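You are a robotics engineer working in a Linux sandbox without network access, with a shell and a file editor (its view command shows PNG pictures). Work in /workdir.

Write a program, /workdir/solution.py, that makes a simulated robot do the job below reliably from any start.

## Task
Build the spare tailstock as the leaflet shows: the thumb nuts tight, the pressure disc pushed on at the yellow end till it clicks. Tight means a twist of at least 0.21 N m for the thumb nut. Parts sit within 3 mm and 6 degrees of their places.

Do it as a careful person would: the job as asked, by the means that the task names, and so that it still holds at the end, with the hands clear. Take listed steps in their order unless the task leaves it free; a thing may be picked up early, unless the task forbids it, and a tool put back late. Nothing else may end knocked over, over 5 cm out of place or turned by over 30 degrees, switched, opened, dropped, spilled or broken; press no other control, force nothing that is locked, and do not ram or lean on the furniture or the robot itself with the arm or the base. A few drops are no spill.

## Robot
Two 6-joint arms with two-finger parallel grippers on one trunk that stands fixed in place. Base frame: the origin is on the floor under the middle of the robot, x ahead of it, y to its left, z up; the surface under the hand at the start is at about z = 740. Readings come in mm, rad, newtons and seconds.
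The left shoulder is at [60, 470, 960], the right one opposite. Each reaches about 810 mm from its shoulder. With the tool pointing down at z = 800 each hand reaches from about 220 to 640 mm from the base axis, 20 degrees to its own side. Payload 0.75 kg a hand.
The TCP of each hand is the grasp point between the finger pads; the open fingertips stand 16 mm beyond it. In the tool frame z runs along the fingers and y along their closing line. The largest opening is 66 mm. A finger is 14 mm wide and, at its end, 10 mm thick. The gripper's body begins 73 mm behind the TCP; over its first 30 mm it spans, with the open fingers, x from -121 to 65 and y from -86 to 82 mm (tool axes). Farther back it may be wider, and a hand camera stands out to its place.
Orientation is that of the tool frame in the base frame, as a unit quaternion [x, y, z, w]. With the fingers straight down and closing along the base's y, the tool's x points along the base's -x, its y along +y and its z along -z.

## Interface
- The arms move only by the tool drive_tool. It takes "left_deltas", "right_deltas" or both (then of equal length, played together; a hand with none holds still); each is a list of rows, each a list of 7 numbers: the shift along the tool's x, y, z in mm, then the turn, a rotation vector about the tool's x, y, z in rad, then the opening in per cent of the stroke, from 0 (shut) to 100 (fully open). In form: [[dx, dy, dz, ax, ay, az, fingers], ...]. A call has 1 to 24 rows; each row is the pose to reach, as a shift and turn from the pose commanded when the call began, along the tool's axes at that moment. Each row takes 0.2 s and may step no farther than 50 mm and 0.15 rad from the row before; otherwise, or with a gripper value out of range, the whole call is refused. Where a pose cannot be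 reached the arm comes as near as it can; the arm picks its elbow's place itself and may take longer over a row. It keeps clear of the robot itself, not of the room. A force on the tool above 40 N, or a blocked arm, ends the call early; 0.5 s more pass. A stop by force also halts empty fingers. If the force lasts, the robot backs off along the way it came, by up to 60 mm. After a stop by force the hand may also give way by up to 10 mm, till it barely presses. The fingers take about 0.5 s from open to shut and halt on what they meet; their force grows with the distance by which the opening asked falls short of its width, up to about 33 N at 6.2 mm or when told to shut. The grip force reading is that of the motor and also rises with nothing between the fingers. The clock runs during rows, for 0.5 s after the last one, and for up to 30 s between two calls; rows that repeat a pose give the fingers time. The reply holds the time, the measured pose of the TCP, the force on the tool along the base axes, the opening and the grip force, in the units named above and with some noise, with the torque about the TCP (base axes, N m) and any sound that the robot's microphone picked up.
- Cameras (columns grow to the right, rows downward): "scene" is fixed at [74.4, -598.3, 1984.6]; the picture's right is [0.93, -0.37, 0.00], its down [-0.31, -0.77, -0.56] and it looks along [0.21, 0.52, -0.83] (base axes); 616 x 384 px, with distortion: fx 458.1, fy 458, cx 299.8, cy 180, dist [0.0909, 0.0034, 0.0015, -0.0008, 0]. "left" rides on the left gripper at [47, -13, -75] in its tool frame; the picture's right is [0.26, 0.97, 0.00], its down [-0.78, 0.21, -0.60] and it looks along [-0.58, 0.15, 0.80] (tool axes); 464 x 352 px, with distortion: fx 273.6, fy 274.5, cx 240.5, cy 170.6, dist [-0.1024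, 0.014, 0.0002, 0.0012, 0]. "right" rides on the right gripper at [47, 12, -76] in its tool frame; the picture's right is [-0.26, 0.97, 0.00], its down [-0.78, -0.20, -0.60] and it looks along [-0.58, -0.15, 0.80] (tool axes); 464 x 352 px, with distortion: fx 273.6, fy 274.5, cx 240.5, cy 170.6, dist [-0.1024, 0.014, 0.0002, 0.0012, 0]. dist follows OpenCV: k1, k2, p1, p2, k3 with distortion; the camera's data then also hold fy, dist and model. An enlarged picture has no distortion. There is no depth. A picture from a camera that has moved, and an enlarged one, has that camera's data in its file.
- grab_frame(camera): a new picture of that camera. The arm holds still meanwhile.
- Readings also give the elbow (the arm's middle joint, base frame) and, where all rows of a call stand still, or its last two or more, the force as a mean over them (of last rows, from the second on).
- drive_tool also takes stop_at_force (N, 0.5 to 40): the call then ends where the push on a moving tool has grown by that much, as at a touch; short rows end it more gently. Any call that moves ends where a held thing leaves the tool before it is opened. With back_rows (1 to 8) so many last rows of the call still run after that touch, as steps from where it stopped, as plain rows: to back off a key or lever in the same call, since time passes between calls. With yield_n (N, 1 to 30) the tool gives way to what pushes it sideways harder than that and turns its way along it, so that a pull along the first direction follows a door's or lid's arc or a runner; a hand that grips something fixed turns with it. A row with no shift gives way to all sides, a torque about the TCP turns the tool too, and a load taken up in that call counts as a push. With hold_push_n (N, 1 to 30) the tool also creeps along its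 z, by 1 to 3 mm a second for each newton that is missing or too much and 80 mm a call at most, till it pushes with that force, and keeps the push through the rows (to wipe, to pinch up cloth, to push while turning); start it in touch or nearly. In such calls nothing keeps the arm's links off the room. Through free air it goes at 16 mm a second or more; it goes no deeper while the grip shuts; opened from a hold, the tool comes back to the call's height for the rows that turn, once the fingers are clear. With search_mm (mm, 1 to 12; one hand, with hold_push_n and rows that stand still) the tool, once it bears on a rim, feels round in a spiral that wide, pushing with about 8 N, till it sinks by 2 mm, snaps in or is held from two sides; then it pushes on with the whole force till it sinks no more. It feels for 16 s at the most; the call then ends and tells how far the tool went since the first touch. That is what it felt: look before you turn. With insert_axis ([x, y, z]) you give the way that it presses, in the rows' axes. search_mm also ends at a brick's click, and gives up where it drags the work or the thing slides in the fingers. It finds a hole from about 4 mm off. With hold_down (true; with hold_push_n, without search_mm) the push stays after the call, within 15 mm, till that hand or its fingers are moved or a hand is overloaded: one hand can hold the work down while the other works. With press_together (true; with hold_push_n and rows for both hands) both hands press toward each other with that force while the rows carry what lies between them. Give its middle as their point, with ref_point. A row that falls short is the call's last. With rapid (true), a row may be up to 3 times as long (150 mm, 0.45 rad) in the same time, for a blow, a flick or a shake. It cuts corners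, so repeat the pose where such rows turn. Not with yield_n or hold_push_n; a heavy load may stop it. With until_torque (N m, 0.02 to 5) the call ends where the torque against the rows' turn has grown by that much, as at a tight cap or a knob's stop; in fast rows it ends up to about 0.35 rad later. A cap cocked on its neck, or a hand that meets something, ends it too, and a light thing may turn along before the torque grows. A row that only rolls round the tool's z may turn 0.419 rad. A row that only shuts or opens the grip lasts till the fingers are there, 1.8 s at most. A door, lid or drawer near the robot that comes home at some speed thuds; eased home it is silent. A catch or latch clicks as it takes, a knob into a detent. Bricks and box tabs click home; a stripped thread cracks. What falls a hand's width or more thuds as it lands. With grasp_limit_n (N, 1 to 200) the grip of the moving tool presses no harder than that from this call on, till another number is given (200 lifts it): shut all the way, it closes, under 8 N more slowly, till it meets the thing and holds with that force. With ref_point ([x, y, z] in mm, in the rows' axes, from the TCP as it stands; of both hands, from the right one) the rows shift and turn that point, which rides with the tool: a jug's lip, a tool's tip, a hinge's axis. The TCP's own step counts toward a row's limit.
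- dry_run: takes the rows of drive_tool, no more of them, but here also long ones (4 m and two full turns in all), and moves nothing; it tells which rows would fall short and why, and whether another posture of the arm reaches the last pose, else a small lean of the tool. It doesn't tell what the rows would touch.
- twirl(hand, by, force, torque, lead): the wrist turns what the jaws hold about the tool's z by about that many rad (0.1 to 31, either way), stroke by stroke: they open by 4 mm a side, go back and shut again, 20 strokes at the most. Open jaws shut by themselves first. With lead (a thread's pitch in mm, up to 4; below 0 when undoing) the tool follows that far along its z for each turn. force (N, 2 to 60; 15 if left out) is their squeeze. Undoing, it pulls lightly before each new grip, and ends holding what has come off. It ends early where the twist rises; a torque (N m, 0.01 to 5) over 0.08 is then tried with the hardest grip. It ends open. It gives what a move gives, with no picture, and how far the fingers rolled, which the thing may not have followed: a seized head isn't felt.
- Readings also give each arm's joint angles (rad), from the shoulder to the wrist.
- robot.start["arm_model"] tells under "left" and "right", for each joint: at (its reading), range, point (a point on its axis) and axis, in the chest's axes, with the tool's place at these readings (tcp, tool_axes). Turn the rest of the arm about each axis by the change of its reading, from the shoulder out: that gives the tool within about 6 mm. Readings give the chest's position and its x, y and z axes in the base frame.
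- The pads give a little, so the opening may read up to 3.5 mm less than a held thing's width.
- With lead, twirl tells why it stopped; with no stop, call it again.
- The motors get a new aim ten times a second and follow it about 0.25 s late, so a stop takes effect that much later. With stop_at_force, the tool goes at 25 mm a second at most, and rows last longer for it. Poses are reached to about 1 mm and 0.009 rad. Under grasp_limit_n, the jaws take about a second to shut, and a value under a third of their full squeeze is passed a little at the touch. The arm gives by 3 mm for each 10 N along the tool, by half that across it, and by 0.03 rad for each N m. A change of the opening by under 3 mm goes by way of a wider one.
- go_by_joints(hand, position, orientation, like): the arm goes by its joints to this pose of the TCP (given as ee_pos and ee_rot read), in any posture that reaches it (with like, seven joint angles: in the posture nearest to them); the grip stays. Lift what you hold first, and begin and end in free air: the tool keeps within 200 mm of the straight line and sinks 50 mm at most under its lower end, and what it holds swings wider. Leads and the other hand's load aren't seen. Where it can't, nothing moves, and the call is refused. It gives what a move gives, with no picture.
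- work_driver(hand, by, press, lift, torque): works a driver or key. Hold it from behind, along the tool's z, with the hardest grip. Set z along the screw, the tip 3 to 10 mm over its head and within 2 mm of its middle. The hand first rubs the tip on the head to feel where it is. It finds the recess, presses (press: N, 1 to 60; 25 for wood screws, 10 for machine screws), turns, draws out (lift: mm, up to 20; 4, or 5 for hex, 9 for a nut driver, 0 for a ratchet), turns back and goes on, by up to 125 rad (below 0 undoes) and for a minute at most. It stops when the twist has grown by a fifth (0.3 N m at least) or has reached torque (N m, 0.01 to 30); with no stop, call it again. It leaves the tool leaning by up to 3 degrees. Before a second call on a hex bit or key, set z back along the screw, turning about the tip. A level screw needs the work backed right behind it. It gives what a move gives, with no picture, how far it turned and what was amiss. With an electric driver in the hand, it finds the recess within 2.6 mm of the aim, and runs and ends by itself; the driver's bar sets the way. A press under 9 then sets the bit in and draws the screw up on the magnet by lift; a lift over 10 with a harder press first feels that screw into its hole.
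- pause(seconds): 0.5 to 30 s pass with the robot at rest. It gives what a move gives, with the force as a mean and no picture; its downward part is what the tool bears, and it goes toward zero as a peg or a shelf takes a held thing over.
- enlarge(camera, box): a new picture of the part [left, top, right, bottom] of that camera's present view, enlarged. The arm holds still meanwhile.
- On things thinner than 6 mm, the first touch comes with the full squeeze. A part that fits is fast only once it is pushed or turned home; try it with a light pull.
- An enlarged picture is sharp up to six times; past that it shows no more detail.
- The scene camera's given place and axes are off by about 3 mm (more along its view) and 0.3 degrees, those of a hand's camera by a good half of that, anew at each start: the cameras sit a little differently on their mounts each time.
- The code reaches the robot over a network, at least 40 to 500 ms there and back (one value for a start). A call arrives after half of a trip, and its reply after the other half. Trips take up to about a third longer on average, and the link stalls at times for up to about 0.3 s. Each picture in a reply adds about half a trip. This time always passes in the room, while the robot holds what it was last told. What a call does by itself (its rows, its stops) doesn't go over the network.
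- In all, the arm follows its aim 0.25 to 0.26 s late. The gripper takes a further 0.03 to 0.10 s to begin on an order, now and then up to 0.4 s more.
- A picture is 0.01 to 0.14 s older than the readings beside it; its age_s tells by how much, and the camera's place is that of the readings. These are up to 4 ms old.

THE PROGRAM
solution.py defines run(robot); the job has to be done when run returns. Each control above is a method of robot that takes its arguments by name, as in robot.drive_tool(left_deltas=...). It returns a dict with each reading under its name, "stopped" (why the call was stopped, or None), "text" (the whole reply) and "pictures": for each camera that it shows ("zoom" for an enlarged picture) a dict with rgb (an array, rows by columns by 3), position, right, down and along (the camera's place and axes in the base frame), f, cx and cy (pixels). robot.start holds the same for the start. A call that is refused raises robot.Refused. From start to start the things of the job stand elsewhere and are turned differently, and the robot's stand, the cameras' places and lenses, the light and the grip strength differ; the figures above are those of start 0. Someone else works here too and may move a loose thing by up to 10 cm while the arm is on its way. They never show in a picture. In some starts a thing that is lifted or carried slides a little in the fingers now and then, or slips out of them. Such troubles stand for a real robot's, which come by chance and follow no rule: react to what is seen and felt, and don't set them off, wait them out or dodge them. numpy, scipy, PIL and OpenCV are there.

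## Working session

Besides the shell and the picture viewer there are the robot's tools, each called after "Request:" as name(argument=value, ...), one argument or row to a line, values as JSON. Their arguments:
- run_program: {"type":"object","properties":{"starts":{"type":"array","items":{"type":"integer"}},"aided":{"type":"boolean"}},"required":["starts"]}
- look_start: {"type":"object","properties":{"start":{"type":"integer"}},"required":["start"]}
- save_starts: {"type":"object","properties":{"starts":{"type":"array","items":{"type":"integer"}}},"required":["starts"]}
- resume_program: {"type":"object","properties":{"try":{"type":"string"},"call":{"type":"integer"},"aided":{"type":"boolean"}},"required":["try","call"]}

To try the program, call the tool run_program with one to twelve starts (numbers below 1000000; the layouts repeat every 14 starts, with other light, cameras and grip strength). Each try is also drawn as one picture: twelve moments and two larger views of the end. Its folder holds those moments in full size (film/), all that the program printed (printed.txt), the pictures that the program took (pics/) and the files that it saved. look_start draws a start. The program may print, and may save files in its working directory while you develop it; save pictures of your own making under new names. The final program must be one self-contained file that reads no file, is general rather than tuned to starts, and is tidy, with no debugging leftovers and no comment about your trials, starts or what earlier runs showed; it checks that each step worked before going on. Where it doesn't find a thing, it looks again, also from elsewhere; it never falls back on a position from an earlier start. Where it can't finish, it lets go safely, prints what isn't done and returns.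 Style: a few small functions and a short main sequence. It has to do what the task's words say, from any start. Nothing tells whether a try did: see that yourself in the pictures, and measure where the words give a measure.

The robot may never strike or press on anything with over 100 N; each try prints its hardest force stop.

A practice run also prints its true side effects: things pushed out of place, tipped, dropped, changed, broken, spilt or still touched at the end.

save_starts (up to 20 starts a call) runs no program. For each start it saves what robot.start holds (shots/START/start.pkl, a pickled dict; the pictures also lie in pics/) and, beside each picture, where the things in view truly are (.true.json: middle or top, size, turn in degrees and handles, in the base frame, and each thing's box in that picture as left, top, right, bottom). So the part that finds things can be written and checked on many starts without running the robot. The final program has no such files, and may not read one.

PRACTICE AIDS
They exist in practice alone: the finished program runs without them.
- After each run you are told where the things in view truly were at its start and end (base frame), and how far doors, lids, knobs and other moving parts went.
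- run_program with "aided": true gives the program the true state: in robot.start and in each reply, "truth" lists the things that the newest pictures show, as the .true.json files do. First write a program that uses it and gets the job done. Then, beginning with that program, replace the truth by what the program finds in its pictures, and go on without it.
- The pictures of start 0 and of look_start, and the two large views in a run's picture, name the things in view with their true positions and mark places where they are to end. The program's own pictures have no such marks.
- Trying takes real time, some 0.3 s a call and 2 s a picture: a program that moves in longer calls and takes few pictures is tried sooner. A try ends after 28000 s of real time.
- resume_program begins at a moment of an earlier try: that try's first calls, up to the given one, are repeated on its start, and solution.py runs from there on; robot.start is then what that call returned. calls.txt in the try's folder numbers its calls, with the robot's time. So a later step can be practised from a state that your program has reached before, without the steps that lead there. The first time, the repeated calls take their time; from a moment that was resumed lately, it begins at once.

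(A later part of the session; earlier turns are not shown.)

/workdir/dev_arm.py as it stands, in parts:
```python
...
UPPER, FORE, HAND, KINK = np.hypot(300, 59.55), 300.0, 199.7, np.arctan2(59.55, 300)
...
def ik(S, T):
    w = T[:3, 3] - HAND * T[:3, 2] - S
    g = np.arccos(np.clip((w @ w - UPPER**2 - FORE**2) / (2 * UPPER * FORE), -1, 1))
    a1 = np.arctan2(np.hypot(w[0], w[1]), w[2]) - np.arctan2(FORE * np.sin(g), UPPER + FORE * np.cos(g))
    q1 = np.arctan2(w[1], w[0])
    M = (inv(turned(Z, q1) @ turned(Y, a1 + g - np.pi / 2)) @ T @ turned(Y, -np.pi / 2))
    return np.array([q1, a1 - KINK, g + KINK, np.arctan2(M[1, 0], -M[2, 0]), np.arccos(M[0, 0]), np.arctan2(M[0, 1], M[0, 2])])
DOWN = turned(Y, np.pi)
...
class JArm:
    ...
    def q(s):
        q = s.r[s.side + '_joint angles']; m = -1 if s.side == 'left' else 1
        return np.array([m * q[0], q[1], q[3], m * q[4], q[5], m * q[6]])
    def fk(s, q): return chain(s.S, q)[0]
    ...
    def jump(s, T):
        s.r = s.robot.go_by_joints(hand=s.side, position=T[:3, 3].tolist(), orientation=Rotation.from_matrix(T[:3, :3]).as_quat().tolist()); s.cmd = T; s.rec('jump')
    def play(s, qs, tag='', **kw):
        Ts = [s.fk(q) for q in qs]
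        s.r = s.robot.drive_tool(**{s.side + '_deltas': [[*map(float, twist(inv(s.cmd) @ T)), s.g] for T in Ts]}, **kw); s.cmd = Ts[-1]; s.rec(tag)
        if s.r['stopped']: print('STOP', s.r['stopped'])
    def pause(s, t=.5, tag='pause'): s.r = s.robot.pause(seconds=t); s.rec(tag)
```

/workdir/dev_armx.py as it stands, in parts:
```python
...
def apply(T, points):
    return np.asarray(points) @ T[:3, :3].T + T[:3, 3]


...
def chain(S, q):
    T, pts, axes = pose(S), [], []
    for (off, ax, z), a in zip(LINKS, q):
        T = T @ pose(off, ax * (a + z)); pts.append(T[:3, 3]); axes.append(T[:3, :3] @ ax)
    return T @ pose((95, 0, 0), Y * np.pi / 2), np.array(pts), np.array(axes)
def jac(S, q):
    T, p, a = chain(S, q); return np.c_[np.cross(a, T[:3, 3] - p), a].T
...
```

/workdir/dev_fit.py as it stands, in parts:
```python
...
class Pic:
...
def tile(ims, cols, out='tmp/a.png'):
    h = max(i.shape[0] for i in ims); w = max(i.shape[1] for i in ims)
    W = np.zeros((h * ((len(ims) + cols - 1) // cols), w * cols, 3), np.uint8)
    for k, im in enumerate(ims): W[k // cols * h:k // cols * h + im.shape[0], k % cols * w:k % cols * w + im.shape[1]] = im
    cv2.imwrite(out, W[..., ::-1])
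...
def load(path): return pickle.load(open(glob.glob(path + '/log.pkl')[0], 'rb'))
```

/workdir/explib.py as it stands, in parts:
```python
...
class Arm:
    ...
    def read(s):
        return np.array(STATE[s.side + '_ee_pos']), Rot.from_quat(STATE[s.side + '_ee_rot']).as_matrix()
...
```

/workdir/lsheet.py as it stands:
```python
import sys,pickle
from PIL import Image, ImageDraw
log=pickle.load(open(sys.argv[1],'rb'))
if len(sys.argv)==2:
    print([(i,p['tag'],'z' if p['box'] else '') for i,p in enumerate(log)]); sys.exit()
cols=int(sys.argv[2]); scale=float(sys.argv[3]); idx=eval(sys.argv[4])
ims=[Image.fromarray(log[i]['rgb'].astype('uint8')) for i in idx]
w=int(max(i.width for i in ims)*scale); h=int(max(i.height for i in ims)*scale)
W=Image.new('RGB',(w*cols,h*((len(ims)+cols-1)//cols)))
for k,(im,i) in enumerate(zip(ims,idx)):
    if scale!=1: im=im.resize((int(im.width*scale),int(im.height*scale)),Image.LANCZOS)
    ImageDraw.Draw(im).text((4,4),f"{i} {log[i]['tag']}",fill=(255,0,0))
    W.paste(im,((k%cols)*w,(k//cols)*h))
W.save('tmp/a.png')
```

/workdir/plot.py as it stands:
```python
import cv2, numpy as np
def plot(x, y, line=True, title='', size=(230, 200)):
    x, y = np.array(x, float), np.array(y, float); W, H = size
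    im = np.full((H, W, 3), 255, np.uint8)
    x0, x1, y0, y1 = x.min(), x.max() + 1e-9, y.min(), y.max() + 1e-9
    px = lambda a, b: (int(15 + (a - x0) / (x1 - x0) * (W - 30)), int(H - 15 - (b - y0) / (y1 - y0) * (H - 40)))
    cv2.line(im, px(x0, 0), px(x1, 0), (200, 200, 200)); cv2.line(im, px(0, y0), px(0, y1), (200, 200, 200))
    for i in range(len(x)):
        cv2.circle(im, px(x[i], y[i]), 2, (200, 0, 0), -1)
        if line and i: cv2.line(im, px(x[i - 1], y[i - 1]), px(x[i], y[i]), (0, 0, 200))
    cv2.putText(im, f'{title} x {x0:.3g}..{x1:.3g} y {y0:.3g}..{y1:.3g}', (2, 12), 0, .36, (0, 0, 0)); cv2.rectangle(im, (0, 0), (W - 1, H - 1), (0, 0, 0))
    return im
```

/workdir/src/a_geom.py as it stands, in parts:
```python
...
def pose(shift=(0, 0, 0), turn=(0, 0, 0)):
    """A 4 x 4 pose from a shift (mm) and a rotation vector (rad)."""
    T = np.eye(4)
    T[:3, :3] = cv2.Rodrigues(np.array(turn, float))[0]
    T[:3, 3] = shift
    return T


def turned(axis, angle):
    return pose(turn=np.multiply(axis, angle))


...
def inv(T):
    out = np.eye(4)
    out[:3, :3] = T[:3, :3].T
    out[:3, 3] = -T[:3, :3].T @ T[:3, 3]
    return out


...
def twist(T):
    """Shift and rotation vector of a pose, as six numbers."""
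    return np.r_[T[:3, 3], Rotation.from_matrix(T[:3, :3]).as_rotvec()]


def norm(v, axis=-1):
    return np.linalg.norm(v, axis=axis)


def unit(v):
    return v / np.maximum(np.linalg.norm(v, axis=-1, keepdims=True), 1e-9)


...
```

View /workdir/tmp/a.png

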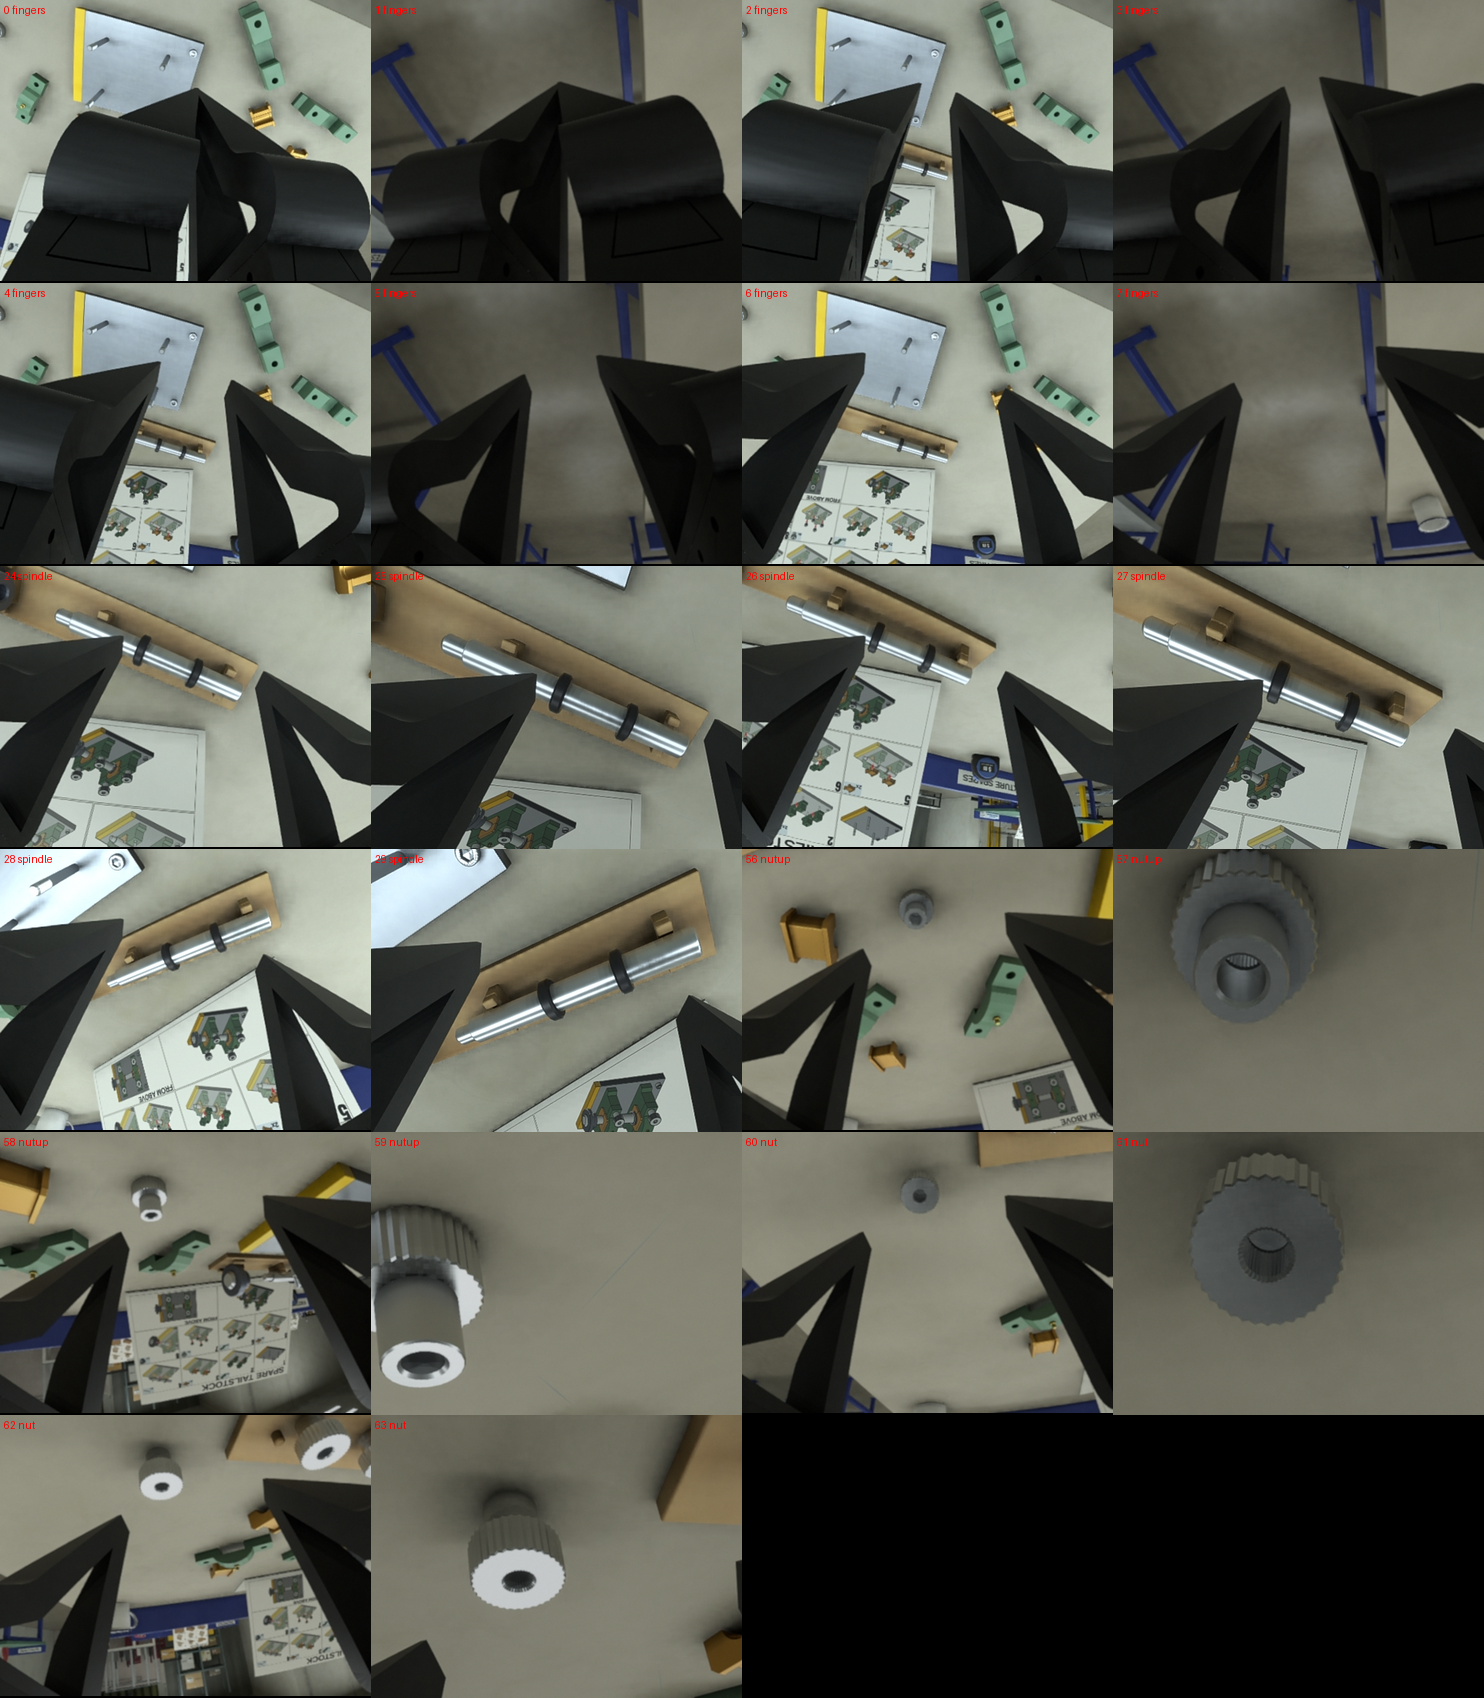

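```bash
cd /workdir && cat > exp.py <<'EOF'
def proj(p, P):
    d = np.asarray(P, float) - p['position']; z = d @ p['along']; x = d @ p['right'] / z; y = d @ p['down'] / z
    if 'dist' in p:
        r2 = x * x + y * y; k = 1 + p['dist'][0] * r2 + p['dist'][1] * r2 * r2; x, y = x * k, y * k
    return np.array([p['cx'] + p['f'] * x, p['cy'] + p['f'] * y])
PICS = []
def shot(robot, A, cam, tag, box=None):
    r = robot.grab_frame(camera=cam) if box is None else robot.enlarge(camera=cam, box=[int(round(b)) for b in box])
    p = dict(list(r['pictures'].values())[0]); p.update(cam=cam, tag=tag, box=box, q=A.q(), side=A.side, w=A.r[A.side + '_gripper_width']); PICS.append(p); return p
def zoom(robot, A, cam, p, c, size, tag):
    H, W = p['rgb'].shape[:2]; u, v = proj(p, c)
    w = np.clip(p['f'] * size / 2 / ((np.array(c) - p['position']) @ p['along']), W / 12, W / 2); h = w * H / W
    u = np.clip(u, w, W - w); v = np.clip(v, h, H - h)
    return shot(robot, A, cam, tag, [max(0, u - w), max(0, v - h), min(W, u + w), min(H, v + h)])
def frame(x, z, p):
    z = unit(z); x = unit(x - (x @ z) * z); T = np.eye(4); T[:3] = np.c_[x, np.cross(z, x), z, p]; return T
def run(robot):
    try:
        sc = robot.start['pictures']['scene']
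        R = JArm(robot, 'right'); R.jump(pose((250, -700, 1000)) @ DOWN)
        A = JArm(robot, 'left')
        for side in ('left',):
            P = np.array([520, 380, 960.]); v = unit(P - sc['position'])
            z = np.array([1, -.3, 0.]); z = unit(z - (z @ v) * v)
            for roll in (0, np.pi / 2, np.pi / 4, -np.pi / 2):
                T = frame(-v, z, P) @ turned(Z, roll); A.jump(T); q = ik(A.S, T)
                for g in (100, 43, 0) if roll == 0 else (43,):
                    A.g = g; A.play([q] * 4)
                    c = A.fk(A.q()) @ [0, 0, -70, 1]
                    zoom(robot, A, 'scene', sc, c[:3], 420, f'roll{roll:.1f} g{g}')
                    c = A.fk(A.q()) @ [0, 0, -30, 1]
                    zoom(robot, A, 'scene', sc, c[:3], 150, f'roll{roll:.1f} g{g}')
        A.g = 100
        disc = np.array([590, 120, 777.])
        for yaw, pitch, d in ((-.6, .5, 170), (-.6, .9, 190), (0, .8, 190), (-1.2, .9, 200)):
            Rt = turned(Z, yaw) @ DOWN @ turned(Y, -pitch)
            ray = unit(np.array([-.28, .06, 1.]))
            T = pose(disc - Rt[:3, :3] @ (ray * d + [47, -13, -75.])) @ Rt
            print(T[:3, 3], norm(T[:3, 3] - HAND * T[:3, 2] - A.S))
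            try: A.jump(T)
            except robot.Refused as e: print(e); continue
            A.play([ik(A.S, T)] * 2)
            p = shot(robot, A, 'left', 'disc'); zoom(robot, A, 'left', p, disc, 130, 'disc')
        zoom(robot, A, 'scene', sc, disc, 100, 'disc')
    finally:
        pickle.dump(PICS, open('log.pkl', 'wb'))
EOF
cat src/a_geom.py dev_arm.py exp.py > solution.py
```

```text
(no output)
```

Request:
run_program(
  starts=[8],
)

```text
start 8: the program crashed; ended at 3 s after 2 calls; force stops 0; side effects: none; picture: runs/010_start8/film.png
truly, at the start (base frame, mm): 
truly, at the end (base frame, mm): 
Traceback (most recent call last):
  File "solution.py", line 190, in run
    T = frame(-v, z, P) @ turned(Z, roll); A.jump(T); q = ik(A.S, T)
                                           ~~~~~~^^^
  File "solution.py", line 159, in jump
    s.r = s.robot.go_by_joints(hand=s.side, position=T[:3, 3].tolist(), orientation=Rotation.from_matrix(T[:3, :3]).as_quat().tolist()); s.cmd = T; s.rec('jump')
          ~~~~~~~~~~~~~~~~~~~~^^^^^^^^^^^^^^^^^^^^^^^^^^^^^^^^^^^^^^^^^^^^^^^^^^^^^^^^^^^^^^^^^^^^^^^^^^^^^^^^^^^^^^^^^^^^^^^^^^^^^^^^^
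Refused: it found no way there; nothing moved
```

```bash
cd /workdir && cat > t8.py <<'EOF'
from dev_armx import *
from plot import plot
from dev_fit import tile
np.set_printoptions(precision=2, suppress=True, linewidth=200)
L = pickle.load(open('runs/009_start12/log.pkl','rb'))
print(L[1]['r'].keys())
ims=[]
for side in ('left','right'):
    S=np.array([60,470 if side=='left' else -470,960.])
    rows=[o for o in L if o['side']==side and o['tag']=='ramp']
    lag=np.array([o['q']-o['cmd'] for o in rows])*1000
    tau=np.array([(jac(S,o['q']).T@np.r_[np.array(o['r'][side+'_wrist_force'])/1000,o['r'][side+'_moment']]) for o in rows])
    for j in range(6): ims.append(plot(lag[:,j],tau[:,j],title=f'tau{j}')); print(side,j,np.polyfit(lag[:,j]/1000,tau[:,j],1), np.corrcoef(lag[:,j],tau[:,j])[0,1])
    for j in range(6): ims.append(plot(np.arange(len(lag)),lag[:,j],title=f'lag{j}'))
    for j in range(6): ims.append(plot(np.arange(len(lag)),tau[:,j],title=f'tau-t{j}'))
tile(ims,6)
EOF
python3 t8.py
```

```text
dict_keys(['stopped', 'clock', 'left_ee_pos', 'left_ee_rot', 'left_wrist_force', 'left_mean force', 'left_moment', 'left_gripper_width', 'left_finger_force', 'left_joint angles', 'left_elbow', 'right_ee_pos', 'right_ee_rot', 'right_wrist_force', 'right_mean force', 'right_moment', 'right_gripper_width', 'right_finger_force', 'right_joint angles', 'right_elbow', 'chest position', 'chest axes'])
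left 0 [66.54  0.  ] 0.4779722794230823
left 1 [-68.89   2.33] -0.8319067187697385
left 2 [510.89  -2.8 ] 0.8684092687629864
left 3 [33.68 -0.  ] 0.6582074819769486
left 4 [-514.04   -0.  ] -0.7278664722559984
left 5 [ 9.14 -0.02] 0.6366310699972726
right 0 [24.34 -0.02] 0.27397217064055074
right 1 [-33.51   0.88] -0.7610807387074887
right 2 [387.6  -2.3] 0.9085335449666547
right 3 [35.82 -0.05] 0.6290489392981908
right 4 [-256.35   -0.24] -0.7449862247919373
right 5 [7.84 0.02] 0.45216743394143816
```

View /workdir/tmp/a.png

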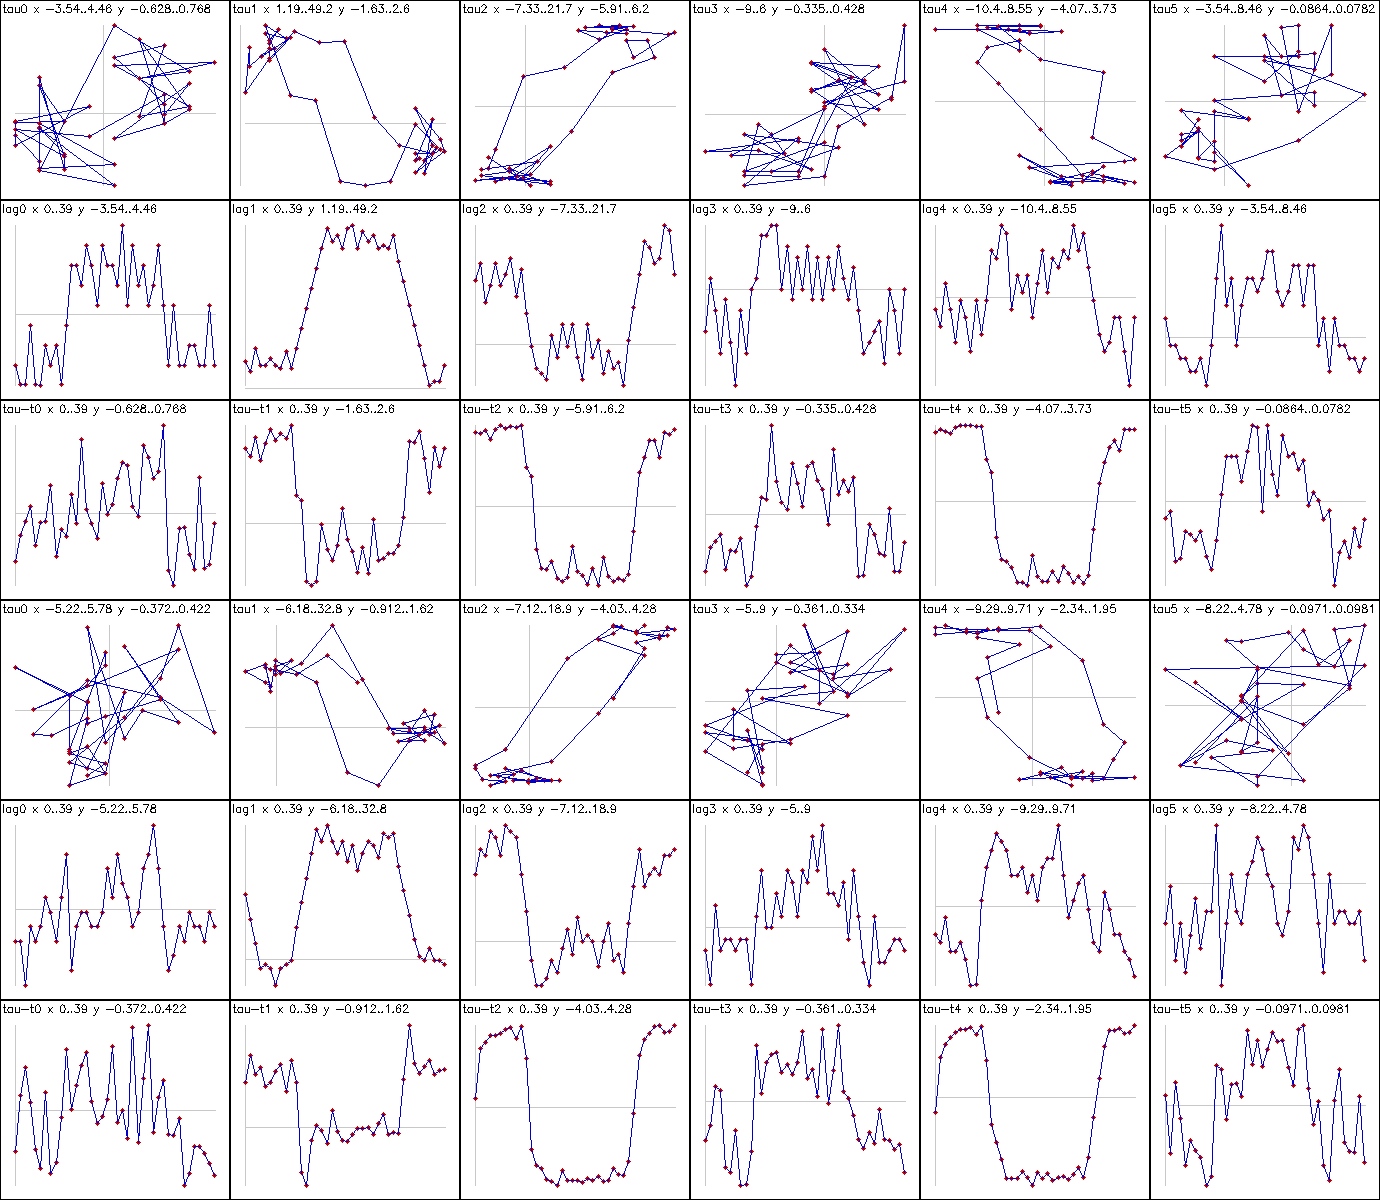

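```bash
cd /workdir && cat > t8.py <<'EOF'
from dev_armx import *
np.set_printoptions(precision=2, suppress=True, linewidth=250)
L = pickle.load(open('runs/009_start12/log.pkl','rb'))
for side in ('left','right'):
    S=np.array([60,470 if side=='left' else -470,960.])
    rows=[o for o in L if o['side']==side and o['tag']=='ramp']
    for a,b in ((3,10),(17,30)):
        lag=np.array([o['q']-o['cmd'] for o in rows[a:b]]); lag-=lag.mean(0)
        c=np.array([jac(S,o['q'])@l for o,l in zip(rows[a:b],lag)])
        print(side,'joint sd',lag.std(0)*1000,'cart sd',c.std(0)*[1,1,1,1000,1000,1000], 'if independent', np.sqrt((jac(S,rows[a]['q'])**2)@lag.var(0))[:3])
    rows=[o for o in L if o['side']==side and o['tag'] in('creep','creep2')]
    print(np.array([o['q']-o['cmd'] for o in rows])*1000)
    print(np.array([o['r'][side+'_mean force']+o['r'][side+'_moment'] for o in rows]))
EOF
python3 t8.py; grep -n -i "fall short" -B3 -A6 runs/003_start4/printed.txt | head -60
```

```text
left joint sd [1.12 1.68 2.31 3.   2.26 0.9 ] cart sd [0.36 0.29 0.46 1.84 2.65 2.51] if independent [0.81 0.81 1.06]
left joint sd [1.26 2.37 3.62 1.93 2.96 1.33] cart sd [0.47 0.44 1.07 1.77 1.77 2.16] if independent [1.06 0.96 1.54]
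[[ 2.46  3.19 16.67 -2.    1.55  5.46]
 [ 2.46  5.19 16.67 -2.    1.55  5.46]
 [ 0.46  5.19 14.67 -2.    1.55  5.46]
 [ 0.46  5.19 12.67 -2.    1.55  5.46]
 [ 0.46  5.19 12.67 -2.   -0.45  5.46]
 [ 0.46  5.19 12.67 -2.   -0.45  5.46]
 [ 0.46  7.19  9.67 -2.   -0.45  5.46]
 [-1.54  7.19 12.67 -0.   -2.45 -1.54]
 [-1.54  7.19 10.67 -0.   -2.45 -1.54]
 [-1.54  7.19  9.67 -0.   -0.45 -1.54]
 [-1.54  9.19  9.67 -0.   -0.45 -1.54]]
[[-12.78  11.21  -0.35   0.18   0.32  -0.03]
 [-11.44  10.16   0.02   0.11   0.3    0.  ]
 [-10.28   8.79   0.23   0.12   0.27  -0.03]
 [ -9.24   8.17   0.39   0.13   0.28  -0.01]
 [ -8.32   7.37   0.6    0.1    0.26   0.02]
 [ -7.72   6.79   0.84   0.09   0.24  -0.05]
 [ -6.16   5.29   1.12   0.06   0.15  -0.04]
 [-14.39  11.17  -1.98  -0.29  -0.22   0.05]
 [-13.13  10.19  -1.7   -0.25  -0.19   0.1 ]
 [-11.8    9.29  -1.23  -0.23  -0.2    0.05]
 [-10.84   8.38  -1.09  -0.25  -0.16   0.11]]
right joint sd [1.18 1.77 2.6  1.36 3.15 1.92] cart sd [0.49 0.29 0.53 1.69 1.63 1.8 ] if independent [1.06 0.61 0.82]
right joint sd [2.06 2.65 2.56 2.54 2.68 2.79] cart sd [0.68 0.55 0.43 1.92 2.26 1.97] if independent [1.05 0.81 0.99]
[[ 2.78 24.82  0.88  2.    0.71  0.78]
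 [ 2.78 24.82  0.88  2.    0.71  0.78]
 [ 2.78 24.82  2.88  2.    0.71  0.78]
 [ 0.78 24.82  2.88  2.   -1.29  0.78]
 [ 0.78 22.82  2.88  2.   -1.29  0.78]
 [ 0.78 22.82  4.88  2.   -1.29  0.78]
 [ 0.78 21.82  4.88  2.   -1.29  0.78]
 [-1.22 -1.18 11.88 -0.   -5.29 -6.22]
 [-1.22 -1.18 11.88 -0.   -5.29 -6.22]
 [-1.22 -1.18  9.88 -0.   -5.29 -6.22]
 [-1.22  0.82  9.88 -0.   -5.29 -6.22]]
[[ 9.79  5.24 -1.24 -0.11  0.28 -0.03]
 [ 9.13  5.22 -1.52 -0.1   0.24 -0.07]
 [ 8.98  4.72 -1.78 -0.09  0.22 -0.06]
 [ 8.17  4.14 -1.9  -0.07  0.21 -0.02]
 [ 7.51  4.02 -1.98 -0.07  0.19 -0.02]
 [ 7.02  3.94 -1.88 -0.08  0.16 -0.08]
 [ 5.98  3.21 -2.19 -0.06  0.1  -0.01]
 [-9.12 -4.14 -1.93  0.07 -0.28  0.02]
 [-8.14 -3.88 -1.55  0.08 -0.24  0.  ]
 [-7.31 -3.5  -1.2   0.05 -0.23  0.  ]
 [-6.37 -3.18 -0.64  0.05 -0.21  0.01]]
32-left joints allow a turn about the tool's z of: [3.142, -2.793]
33-chest position: [0.4, -0.8, 959.3]
34-chest axes: [[1.0, 0.0, 0.0], [0.0, 1.0, 0.0], [0.0, 0.0, 1.0]]
35:dict_keys(['stopped', 'text', 'left hand would fall short', 'truth', 'pictures'])
36:left hand would fall short: row 2 (row 2: joint 2 at its end (1 is at the shoulder); short by 364.0 mm and 0.0 rad; no clear posture reaches the last pose from here)
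37-dict_keys(['stopped', 'text', 'clock', 'left_ee_pos', 'left_ee_rot', 'left_wrist_force', 'left_mean force', 'left_moment', 'left_gripper_width', 'left_finger_force', 'left_joint angles', 'left_elbow', 'right_ee_pos', 'right_ee_rot', 'right_wrist_force', 'right_mean force', 'right_moment', 'right_gripper_width', 'right_finger_force', 'right_joint angles', 'right_elbow', 'chest position', 'chest axes', 'truth', 'pictures'])
38-clock: 3.0
39-left_ee_pos: [401.5, 404.1, 1024.4]
40-left_ee_rot: [0.0, 1.0, 0.001, -0.004]
41-left_wrist_force: [-5.1, 1.5, -1.6]
42-left_mean force: [-5.76, 1.83, -1.69]
```

```bash
cd /workdir && python3 - <<'EOF'
s=open('exp.py').read()
s=s[:s.index('def run(robot)')]+'''
def goq(A, q):
    q0 = ik(A.S, A.cmd); n = 1
    while True:
        qs = [q0 + (q - q0) * k / n for k in range(n + 1)]; Ts = [A.fk(x) for x in qs]
        d = np.array([twist(inv(a) @ b) for a, b in zip(Ts, Ts[1:])])
        if norm(d[:, :3]).max() < 45 and norm(d[:, 3:]).max() < .14: break
        n += 1
    qs = qs[1:] + [q]
    for i in range(0, len(qs), 24): A.play(qs[i:i + 24])
def run(robot):
    try:
        sc = robot.start['pictures']['scene']
        R = JArm(robot, 'right'); R.jump(pose((250, -700, 1000)) @ DOWN)
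        A = JArm(robot, 'left'); A.jump(pose((350, 300, 1000)) @ DOWN)
        P = np.array([400, 120, 920.]); v = unit(P - sc['position'])
        z = np.array([.3, -.85, -.4]); z = unit(z - (z @ v) * v)
        for roll in (0, np.pi / 2, np.pi / 4, -np.pi / 2):
            T = frame(-v, z, P) @ turned(Z, roll); q = ik(A.S, T); print(q)
            for g in (100, 43, 0) if roll == 0 else (43,):
                A.g = g; goq(A, q); A.pause(.5)
                c = A.fk(A.q()) @ [0, 0, -70, 1]
                zoom(robot, A, 'scene', sc, c[:3], 420, f'roll{roll:.1f} g{g}')
                c = A.fk(A.q()) @ [0, 0, -30, 1]
                zoom(robot, A, 'scene', sc, c[:3], 150, f'roll{roll:.1f} g{g}')
        A.g = 100
        disc = np.array([585, 88, 777.])
        for yaw, pitch, d in ((-.6, .5, 190), (-.6, .8, 200), (0, .7, 200), (-1.2, .7, 210)):
            Rt = turned(Z, yaw) @ DOWN @ turned(Y, -pitch)
            ray = unit(np.array([-.28, .06, 1.]))
            T = pose(disc - Rt[:3, :3] @ (ray * d + [47, -13, -75.])) @ Rt
            w = norm(T[:3, 3] - HAND * T[:3, 2] - A.S); print(T[:3, 3], w, ik(A.S, T))
            if w > 595: continue
            goq(A, ik(A.S, T))
            p = shot(robot, A, 'left', 'disc'); zoom(robot, A, 'left', p, disc, 130, 'disc')
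        zoom(robot, A, 'scene', sc, disc, 100, 'disc')
    finally:
        pickle.dump(PICS, open('log.pkl', 'wb'))
'''
open('exp.py','w').write(s)
EOF
cat src/a_geom.py dev_arm.py exp.py > solution.py
python3 - <<'EOF'
import sys; sys.path.insert(0,'/workdir')
from solution import *
S=np.array([60,470,960.]); P = np.array([400, 120, 920.]); v = unit(P - np.array([74.4,-598.3,1984.6]))
z = np.array([.3, -.85, -.4]); z = unit(z - (z @ v) * v)
for roll in (0, np.pi / 2, np.pi / 4, -np.pi / 2): print(ik(S, frame(-v, z, P) @ turned(Z, roll)))
disc = np.array([585, 88, 777.])
for yaw, pitch, d in ((-.6, .5, 190), (-.6, .8, 200), (0, .7, 200), (-1.2, .7, 210)):
    Rt = turned(Z, yaw) @ DOWN @ turned(Y, -pitch); ray = unit(np.array([-.28, .06, 1.]))
    T = pose(disc - Rt[:3, :3] @ (ray * d + [47, -13, -75.])) @ Rt
    print(T[:3, 3], T[:3,2], norm(T[:3, 3] - HAND * T[:3, 2] - S), ik(S, T))
EOF
```

```text
[-0.59007158  0.25128634  2.16192513 -2.00593676  0.59586528 -0.3083221 ]
[-0.59007158  0.25128634  2.16192513 -2.00593676  0.59586528  1.26247423]
[-0.59007158  0.25128634  2.16192513 -2.00593676  0.59586528  0.47707607]
[-0.59007158  0.25128634  2.16192513 -2.00593676  0.59586528 -1.87911842]
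[540.55128419 120.88131547 869.49232679] [ 0.39568697 -0.27070402 -0.87758256] 505.44050458776644 [-0.63372285  0.62873277  1.36402028  0.02673954  0.64925102 -0.05089805]
[512.46343139 139.39836232 853.80029877] [ 0.59205953 -0.40504972 -0.69670671] 418.50969519949365 [-0.64166291  0.49790361  1.81251604  0.75760084  0.04349355 -0.78616398]
[504.22259766  89.46367146 862.29068098] [ 0.64421769  0.         -0.76484219] 497.41537379244494 [-0.87845315  0.66306382  1.41123264  0.81059489  0.75360128 -1.39924841]
[553.56606548 171.30030271 867.90946167] [ 0.23343727 -0.60043606 -0.76484219] 485.18874851179567 [-0.38053176  0.6145989   1.48023744 -0.81673925  0.70215767  1.36865028]
```

```bash
cd /workdir && sed -i 's/(-.6, .8, 200)/(-.6, .65, 160)/' exp.py && cat src/a_geom.py dev_arm.py exp.py > solution.py
```

```text
(no output)
```

Request:
run_program(
  starts=[0],
)

```text
start 0: the program ran to its end; ended at 42 s after 40 calls; force stops 1, the hardest at 45 N; side effects: none; picture: runs/011_start0/film.png
truly, at the start (base frame, mm): 
truly, at the end (base frame, mm): 
[-0.59007158  0.25128634  2.16192513 -2.00593676  0.59586528 -0.3083221 ]
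[-0.59007158  0.25128634  2.16192513 -2.00593676  0.59586528  1.26247423]
[-0.59007158  0.25128634  2.16192513 -2.00593676  0.59586528  0.47707607]
[-0.59007158  0.25128634  2.16192513 -2.00593676  0.59586528 -1.87911842]
[540.55128419 120.88131547 869.49232679] 505.44050458776644 [-0.63372285  0.62873277  1.36402028  0.02673954  0.64925102 -0.05089805]
[550.34404637 116.27838775 842.12451708] 485.5465184087103 [-0.63115397  0.65614497  1.47826392  0.05383938  0.35789309 -0.07523804]
[504.22259766  89.46367146 862.29068098] 497.41537379244494 [-0.87845315  0.66306382  1.41123264  0.81059489  0.75360128 -1.39924841]
[553.56606548 171.30030271 867.90946167] 485.18874851179567 [-0.38053176  0.6145989   1.48023744 -0.81673925  0.70215767  1.36865028]
STOP stopped in row 7 (left hand): the force on the tool passed its limit at 45 N (the readings are from after the stop); the commanded pose is now the measured one
```

```bash
cd /workdir && tail -15 runs/011_start0/calls.txt; python3 lsheet.py runs/011_start0/log.pkl 3 0.8 "range(21)"
```

```text
26 28.3 s enlarge
27 34.0 s drive_tool
28 35.6 s drive_tool
29 35.8 s grab_frame
30 35.9 s enlarge
31 37.2 s drive_tool
32 37.2 s grab_frame
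33 37.4 s enlarge
34 39.5 s drive_tool
35 39.6 s grab_frame
36 39.7 s enlarge
37 41.8 s drive_tool
38 41.9 s grab_frame
39 42.0 s enlarge
40 42.2 s enlarge
```

View /workdir/tmp/a.png

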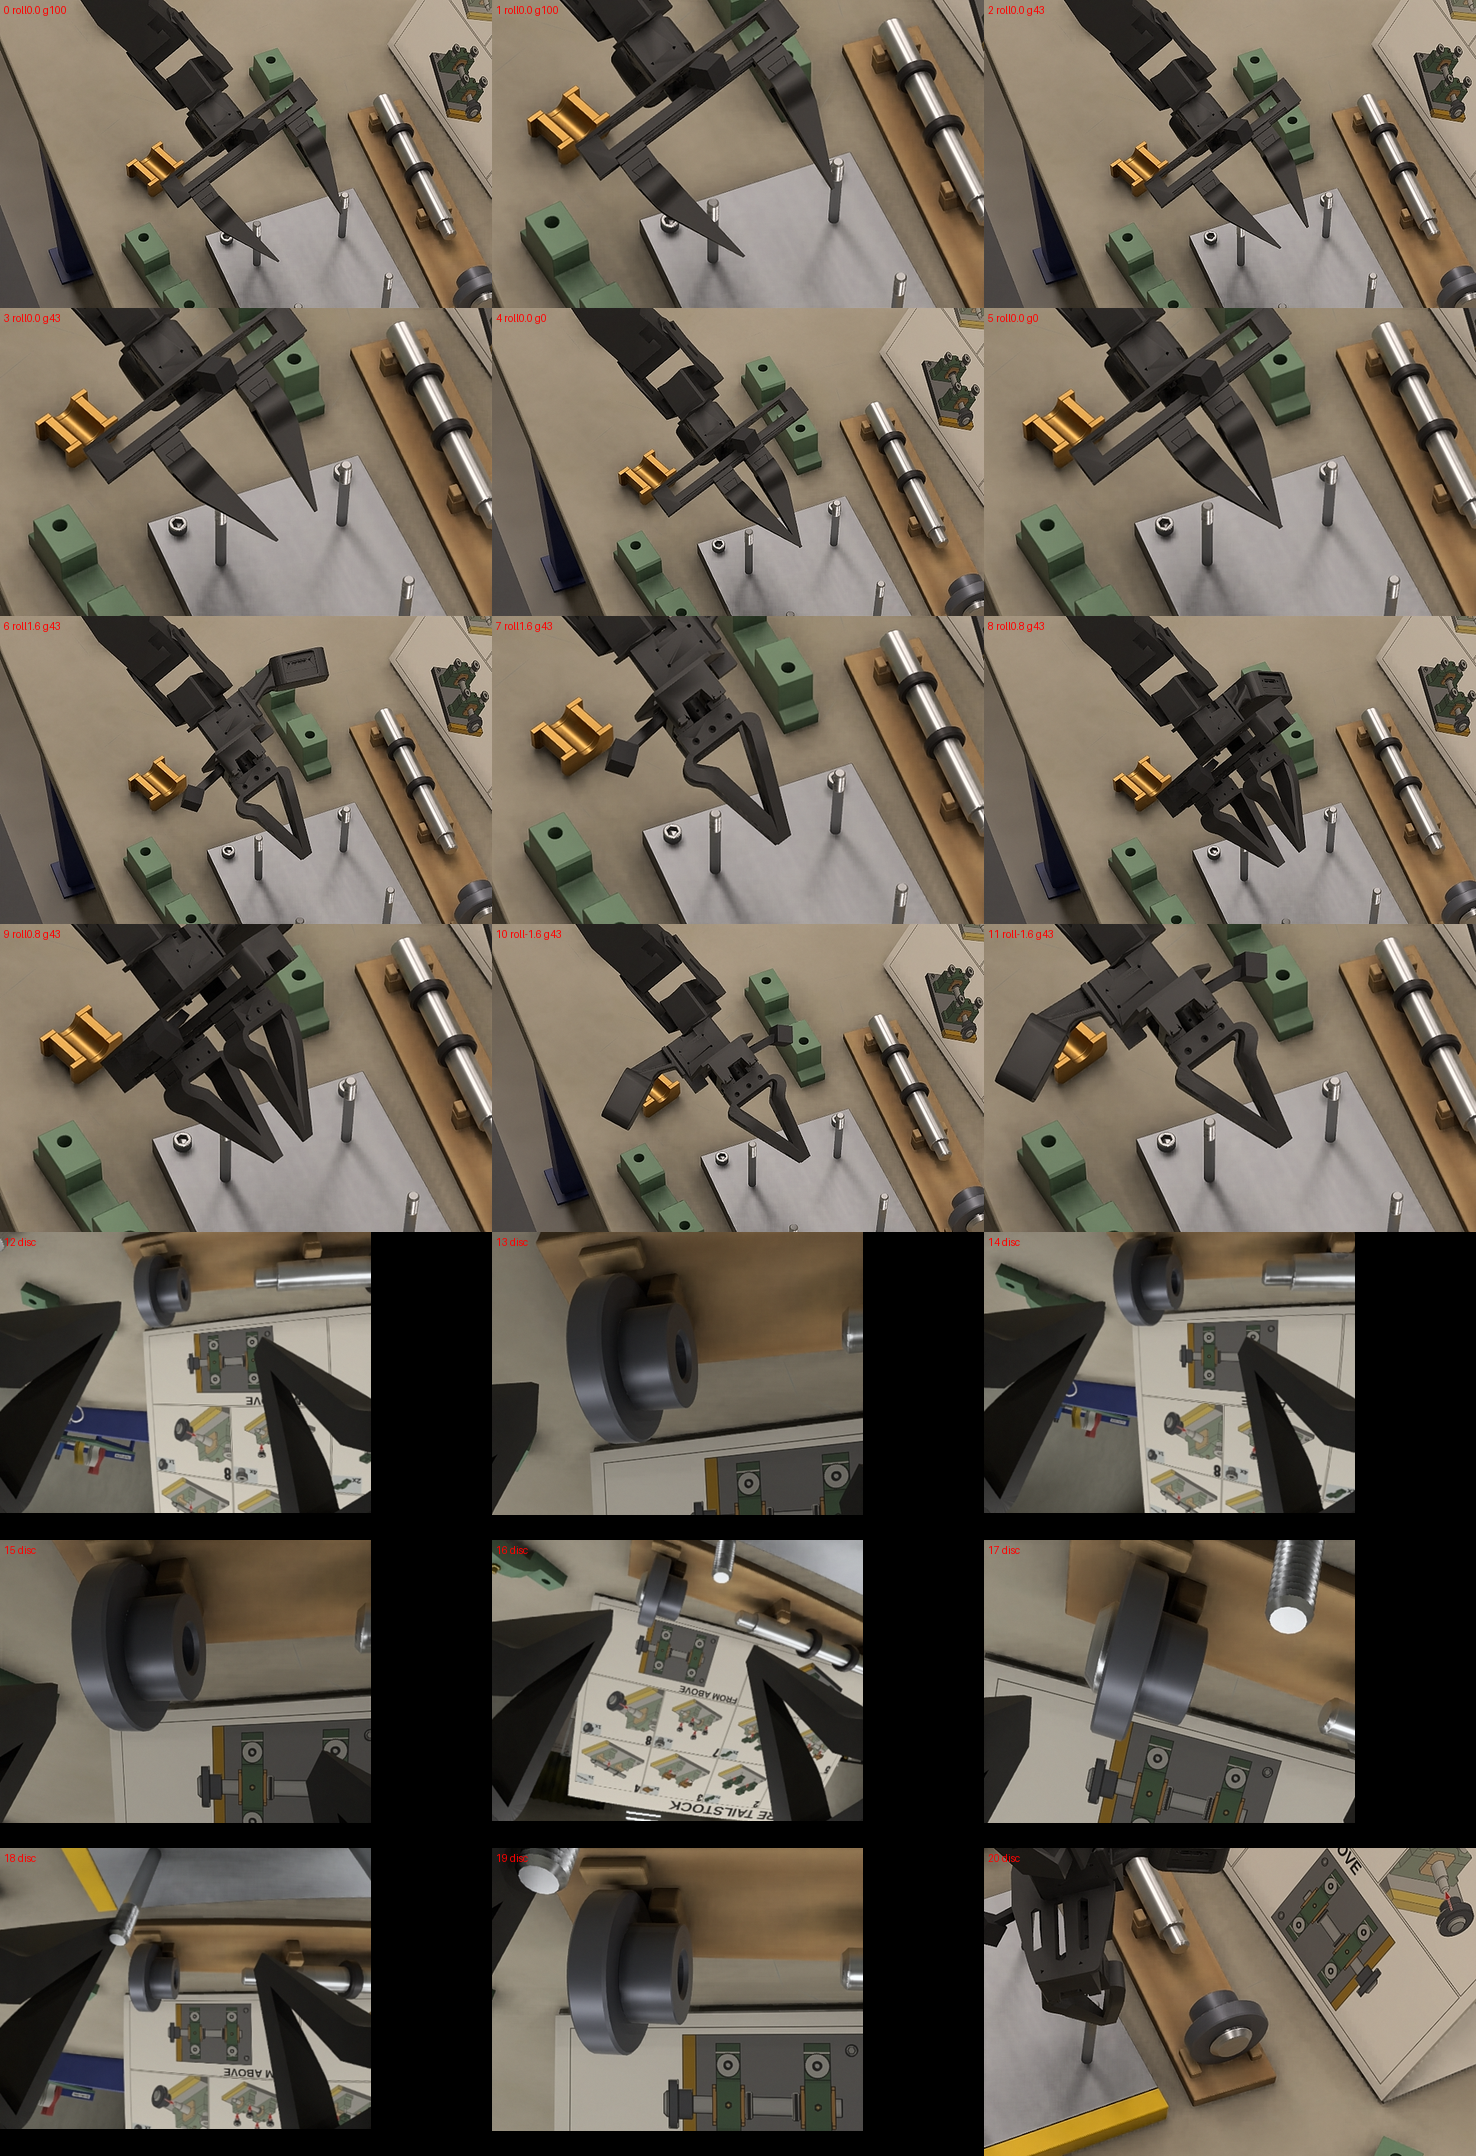

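```bash
cd /workdir && cat > t9.py <<'EOF'
from dev_armx import *
from dev_fit import Pic, tile, load
L = load('runs/011_start0'); S=np.array([60,470,960.])
ims=[]
# manual anchors: (index, plane axis, pixel of tip centre, pixel of a point on the axis further back) in the 0.8 sheet tile coordinates
A={5:(1,(1279-984,526-308),(1169-984,360-308)), 3:(1,(297,526-308),(185,362-308)), 1:(1,(788-492,222),(680-492,58)), 7:(0,(783-492,840-616),(672-492,672-616)), 11:(0,(1284-984,1143-924),(1176-984,978-924)), 6:(0,(305,857-616),(200,695-616)), 10:(0,(804-492,1159-924),(700-492,998-924))}
for i,(ax,tip,back) in A.items():
    p=Pic(L[i]); T=chain(S,L[i]['q'])[0]; d=apply(inv(p.T),T[:3,3])[2]; s=p.f[0]/d
    tip=np.array(tip)/.8; back=np.array(back)/.8; ez=unit(tip-back); eu=np.array([ez[1],-ez[0]])
    lat=(inv(p.T)@T)[:2,ax]; eu*=np.sign(eu@lat)
    k=3 if i not in(6,10) else 1.8
    us=np.arange(-330,330)/k; zs=25-np.arange(520)[::-1]/k
    g=tip+s*(us[None,:,None]*eu+(zs[:,None,None]-16)*ez)
    im=cv2.remap(p.rgb,g[...,0].astype('f4'),g[...,1].astype('f4'),cv2.INTER_CUBIC); im=(255*(im/255.)**.5).astype('u1')
    for u in range(-180,181,10):
        for z in range(-260,30,10):
            c=(int(u*k+330),int(519-(25-z)*k)); cv2.circle(im,c,2 if u%50==0 and z%50==0 else 0 if k<3 else 1,(255,0,0) if u and z else (0,0,255),-1)
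    cv2.putText(im,f'{i} {"xy"[ax]} w={L[i]["w"]}',(5,20),0,.6,(255,0,0),2); ims.append(im)
tile([ims[i] for i in (0,1,2,3,4,6)],2)
EOF
python3 t9.py
```

```text
(no output)
```

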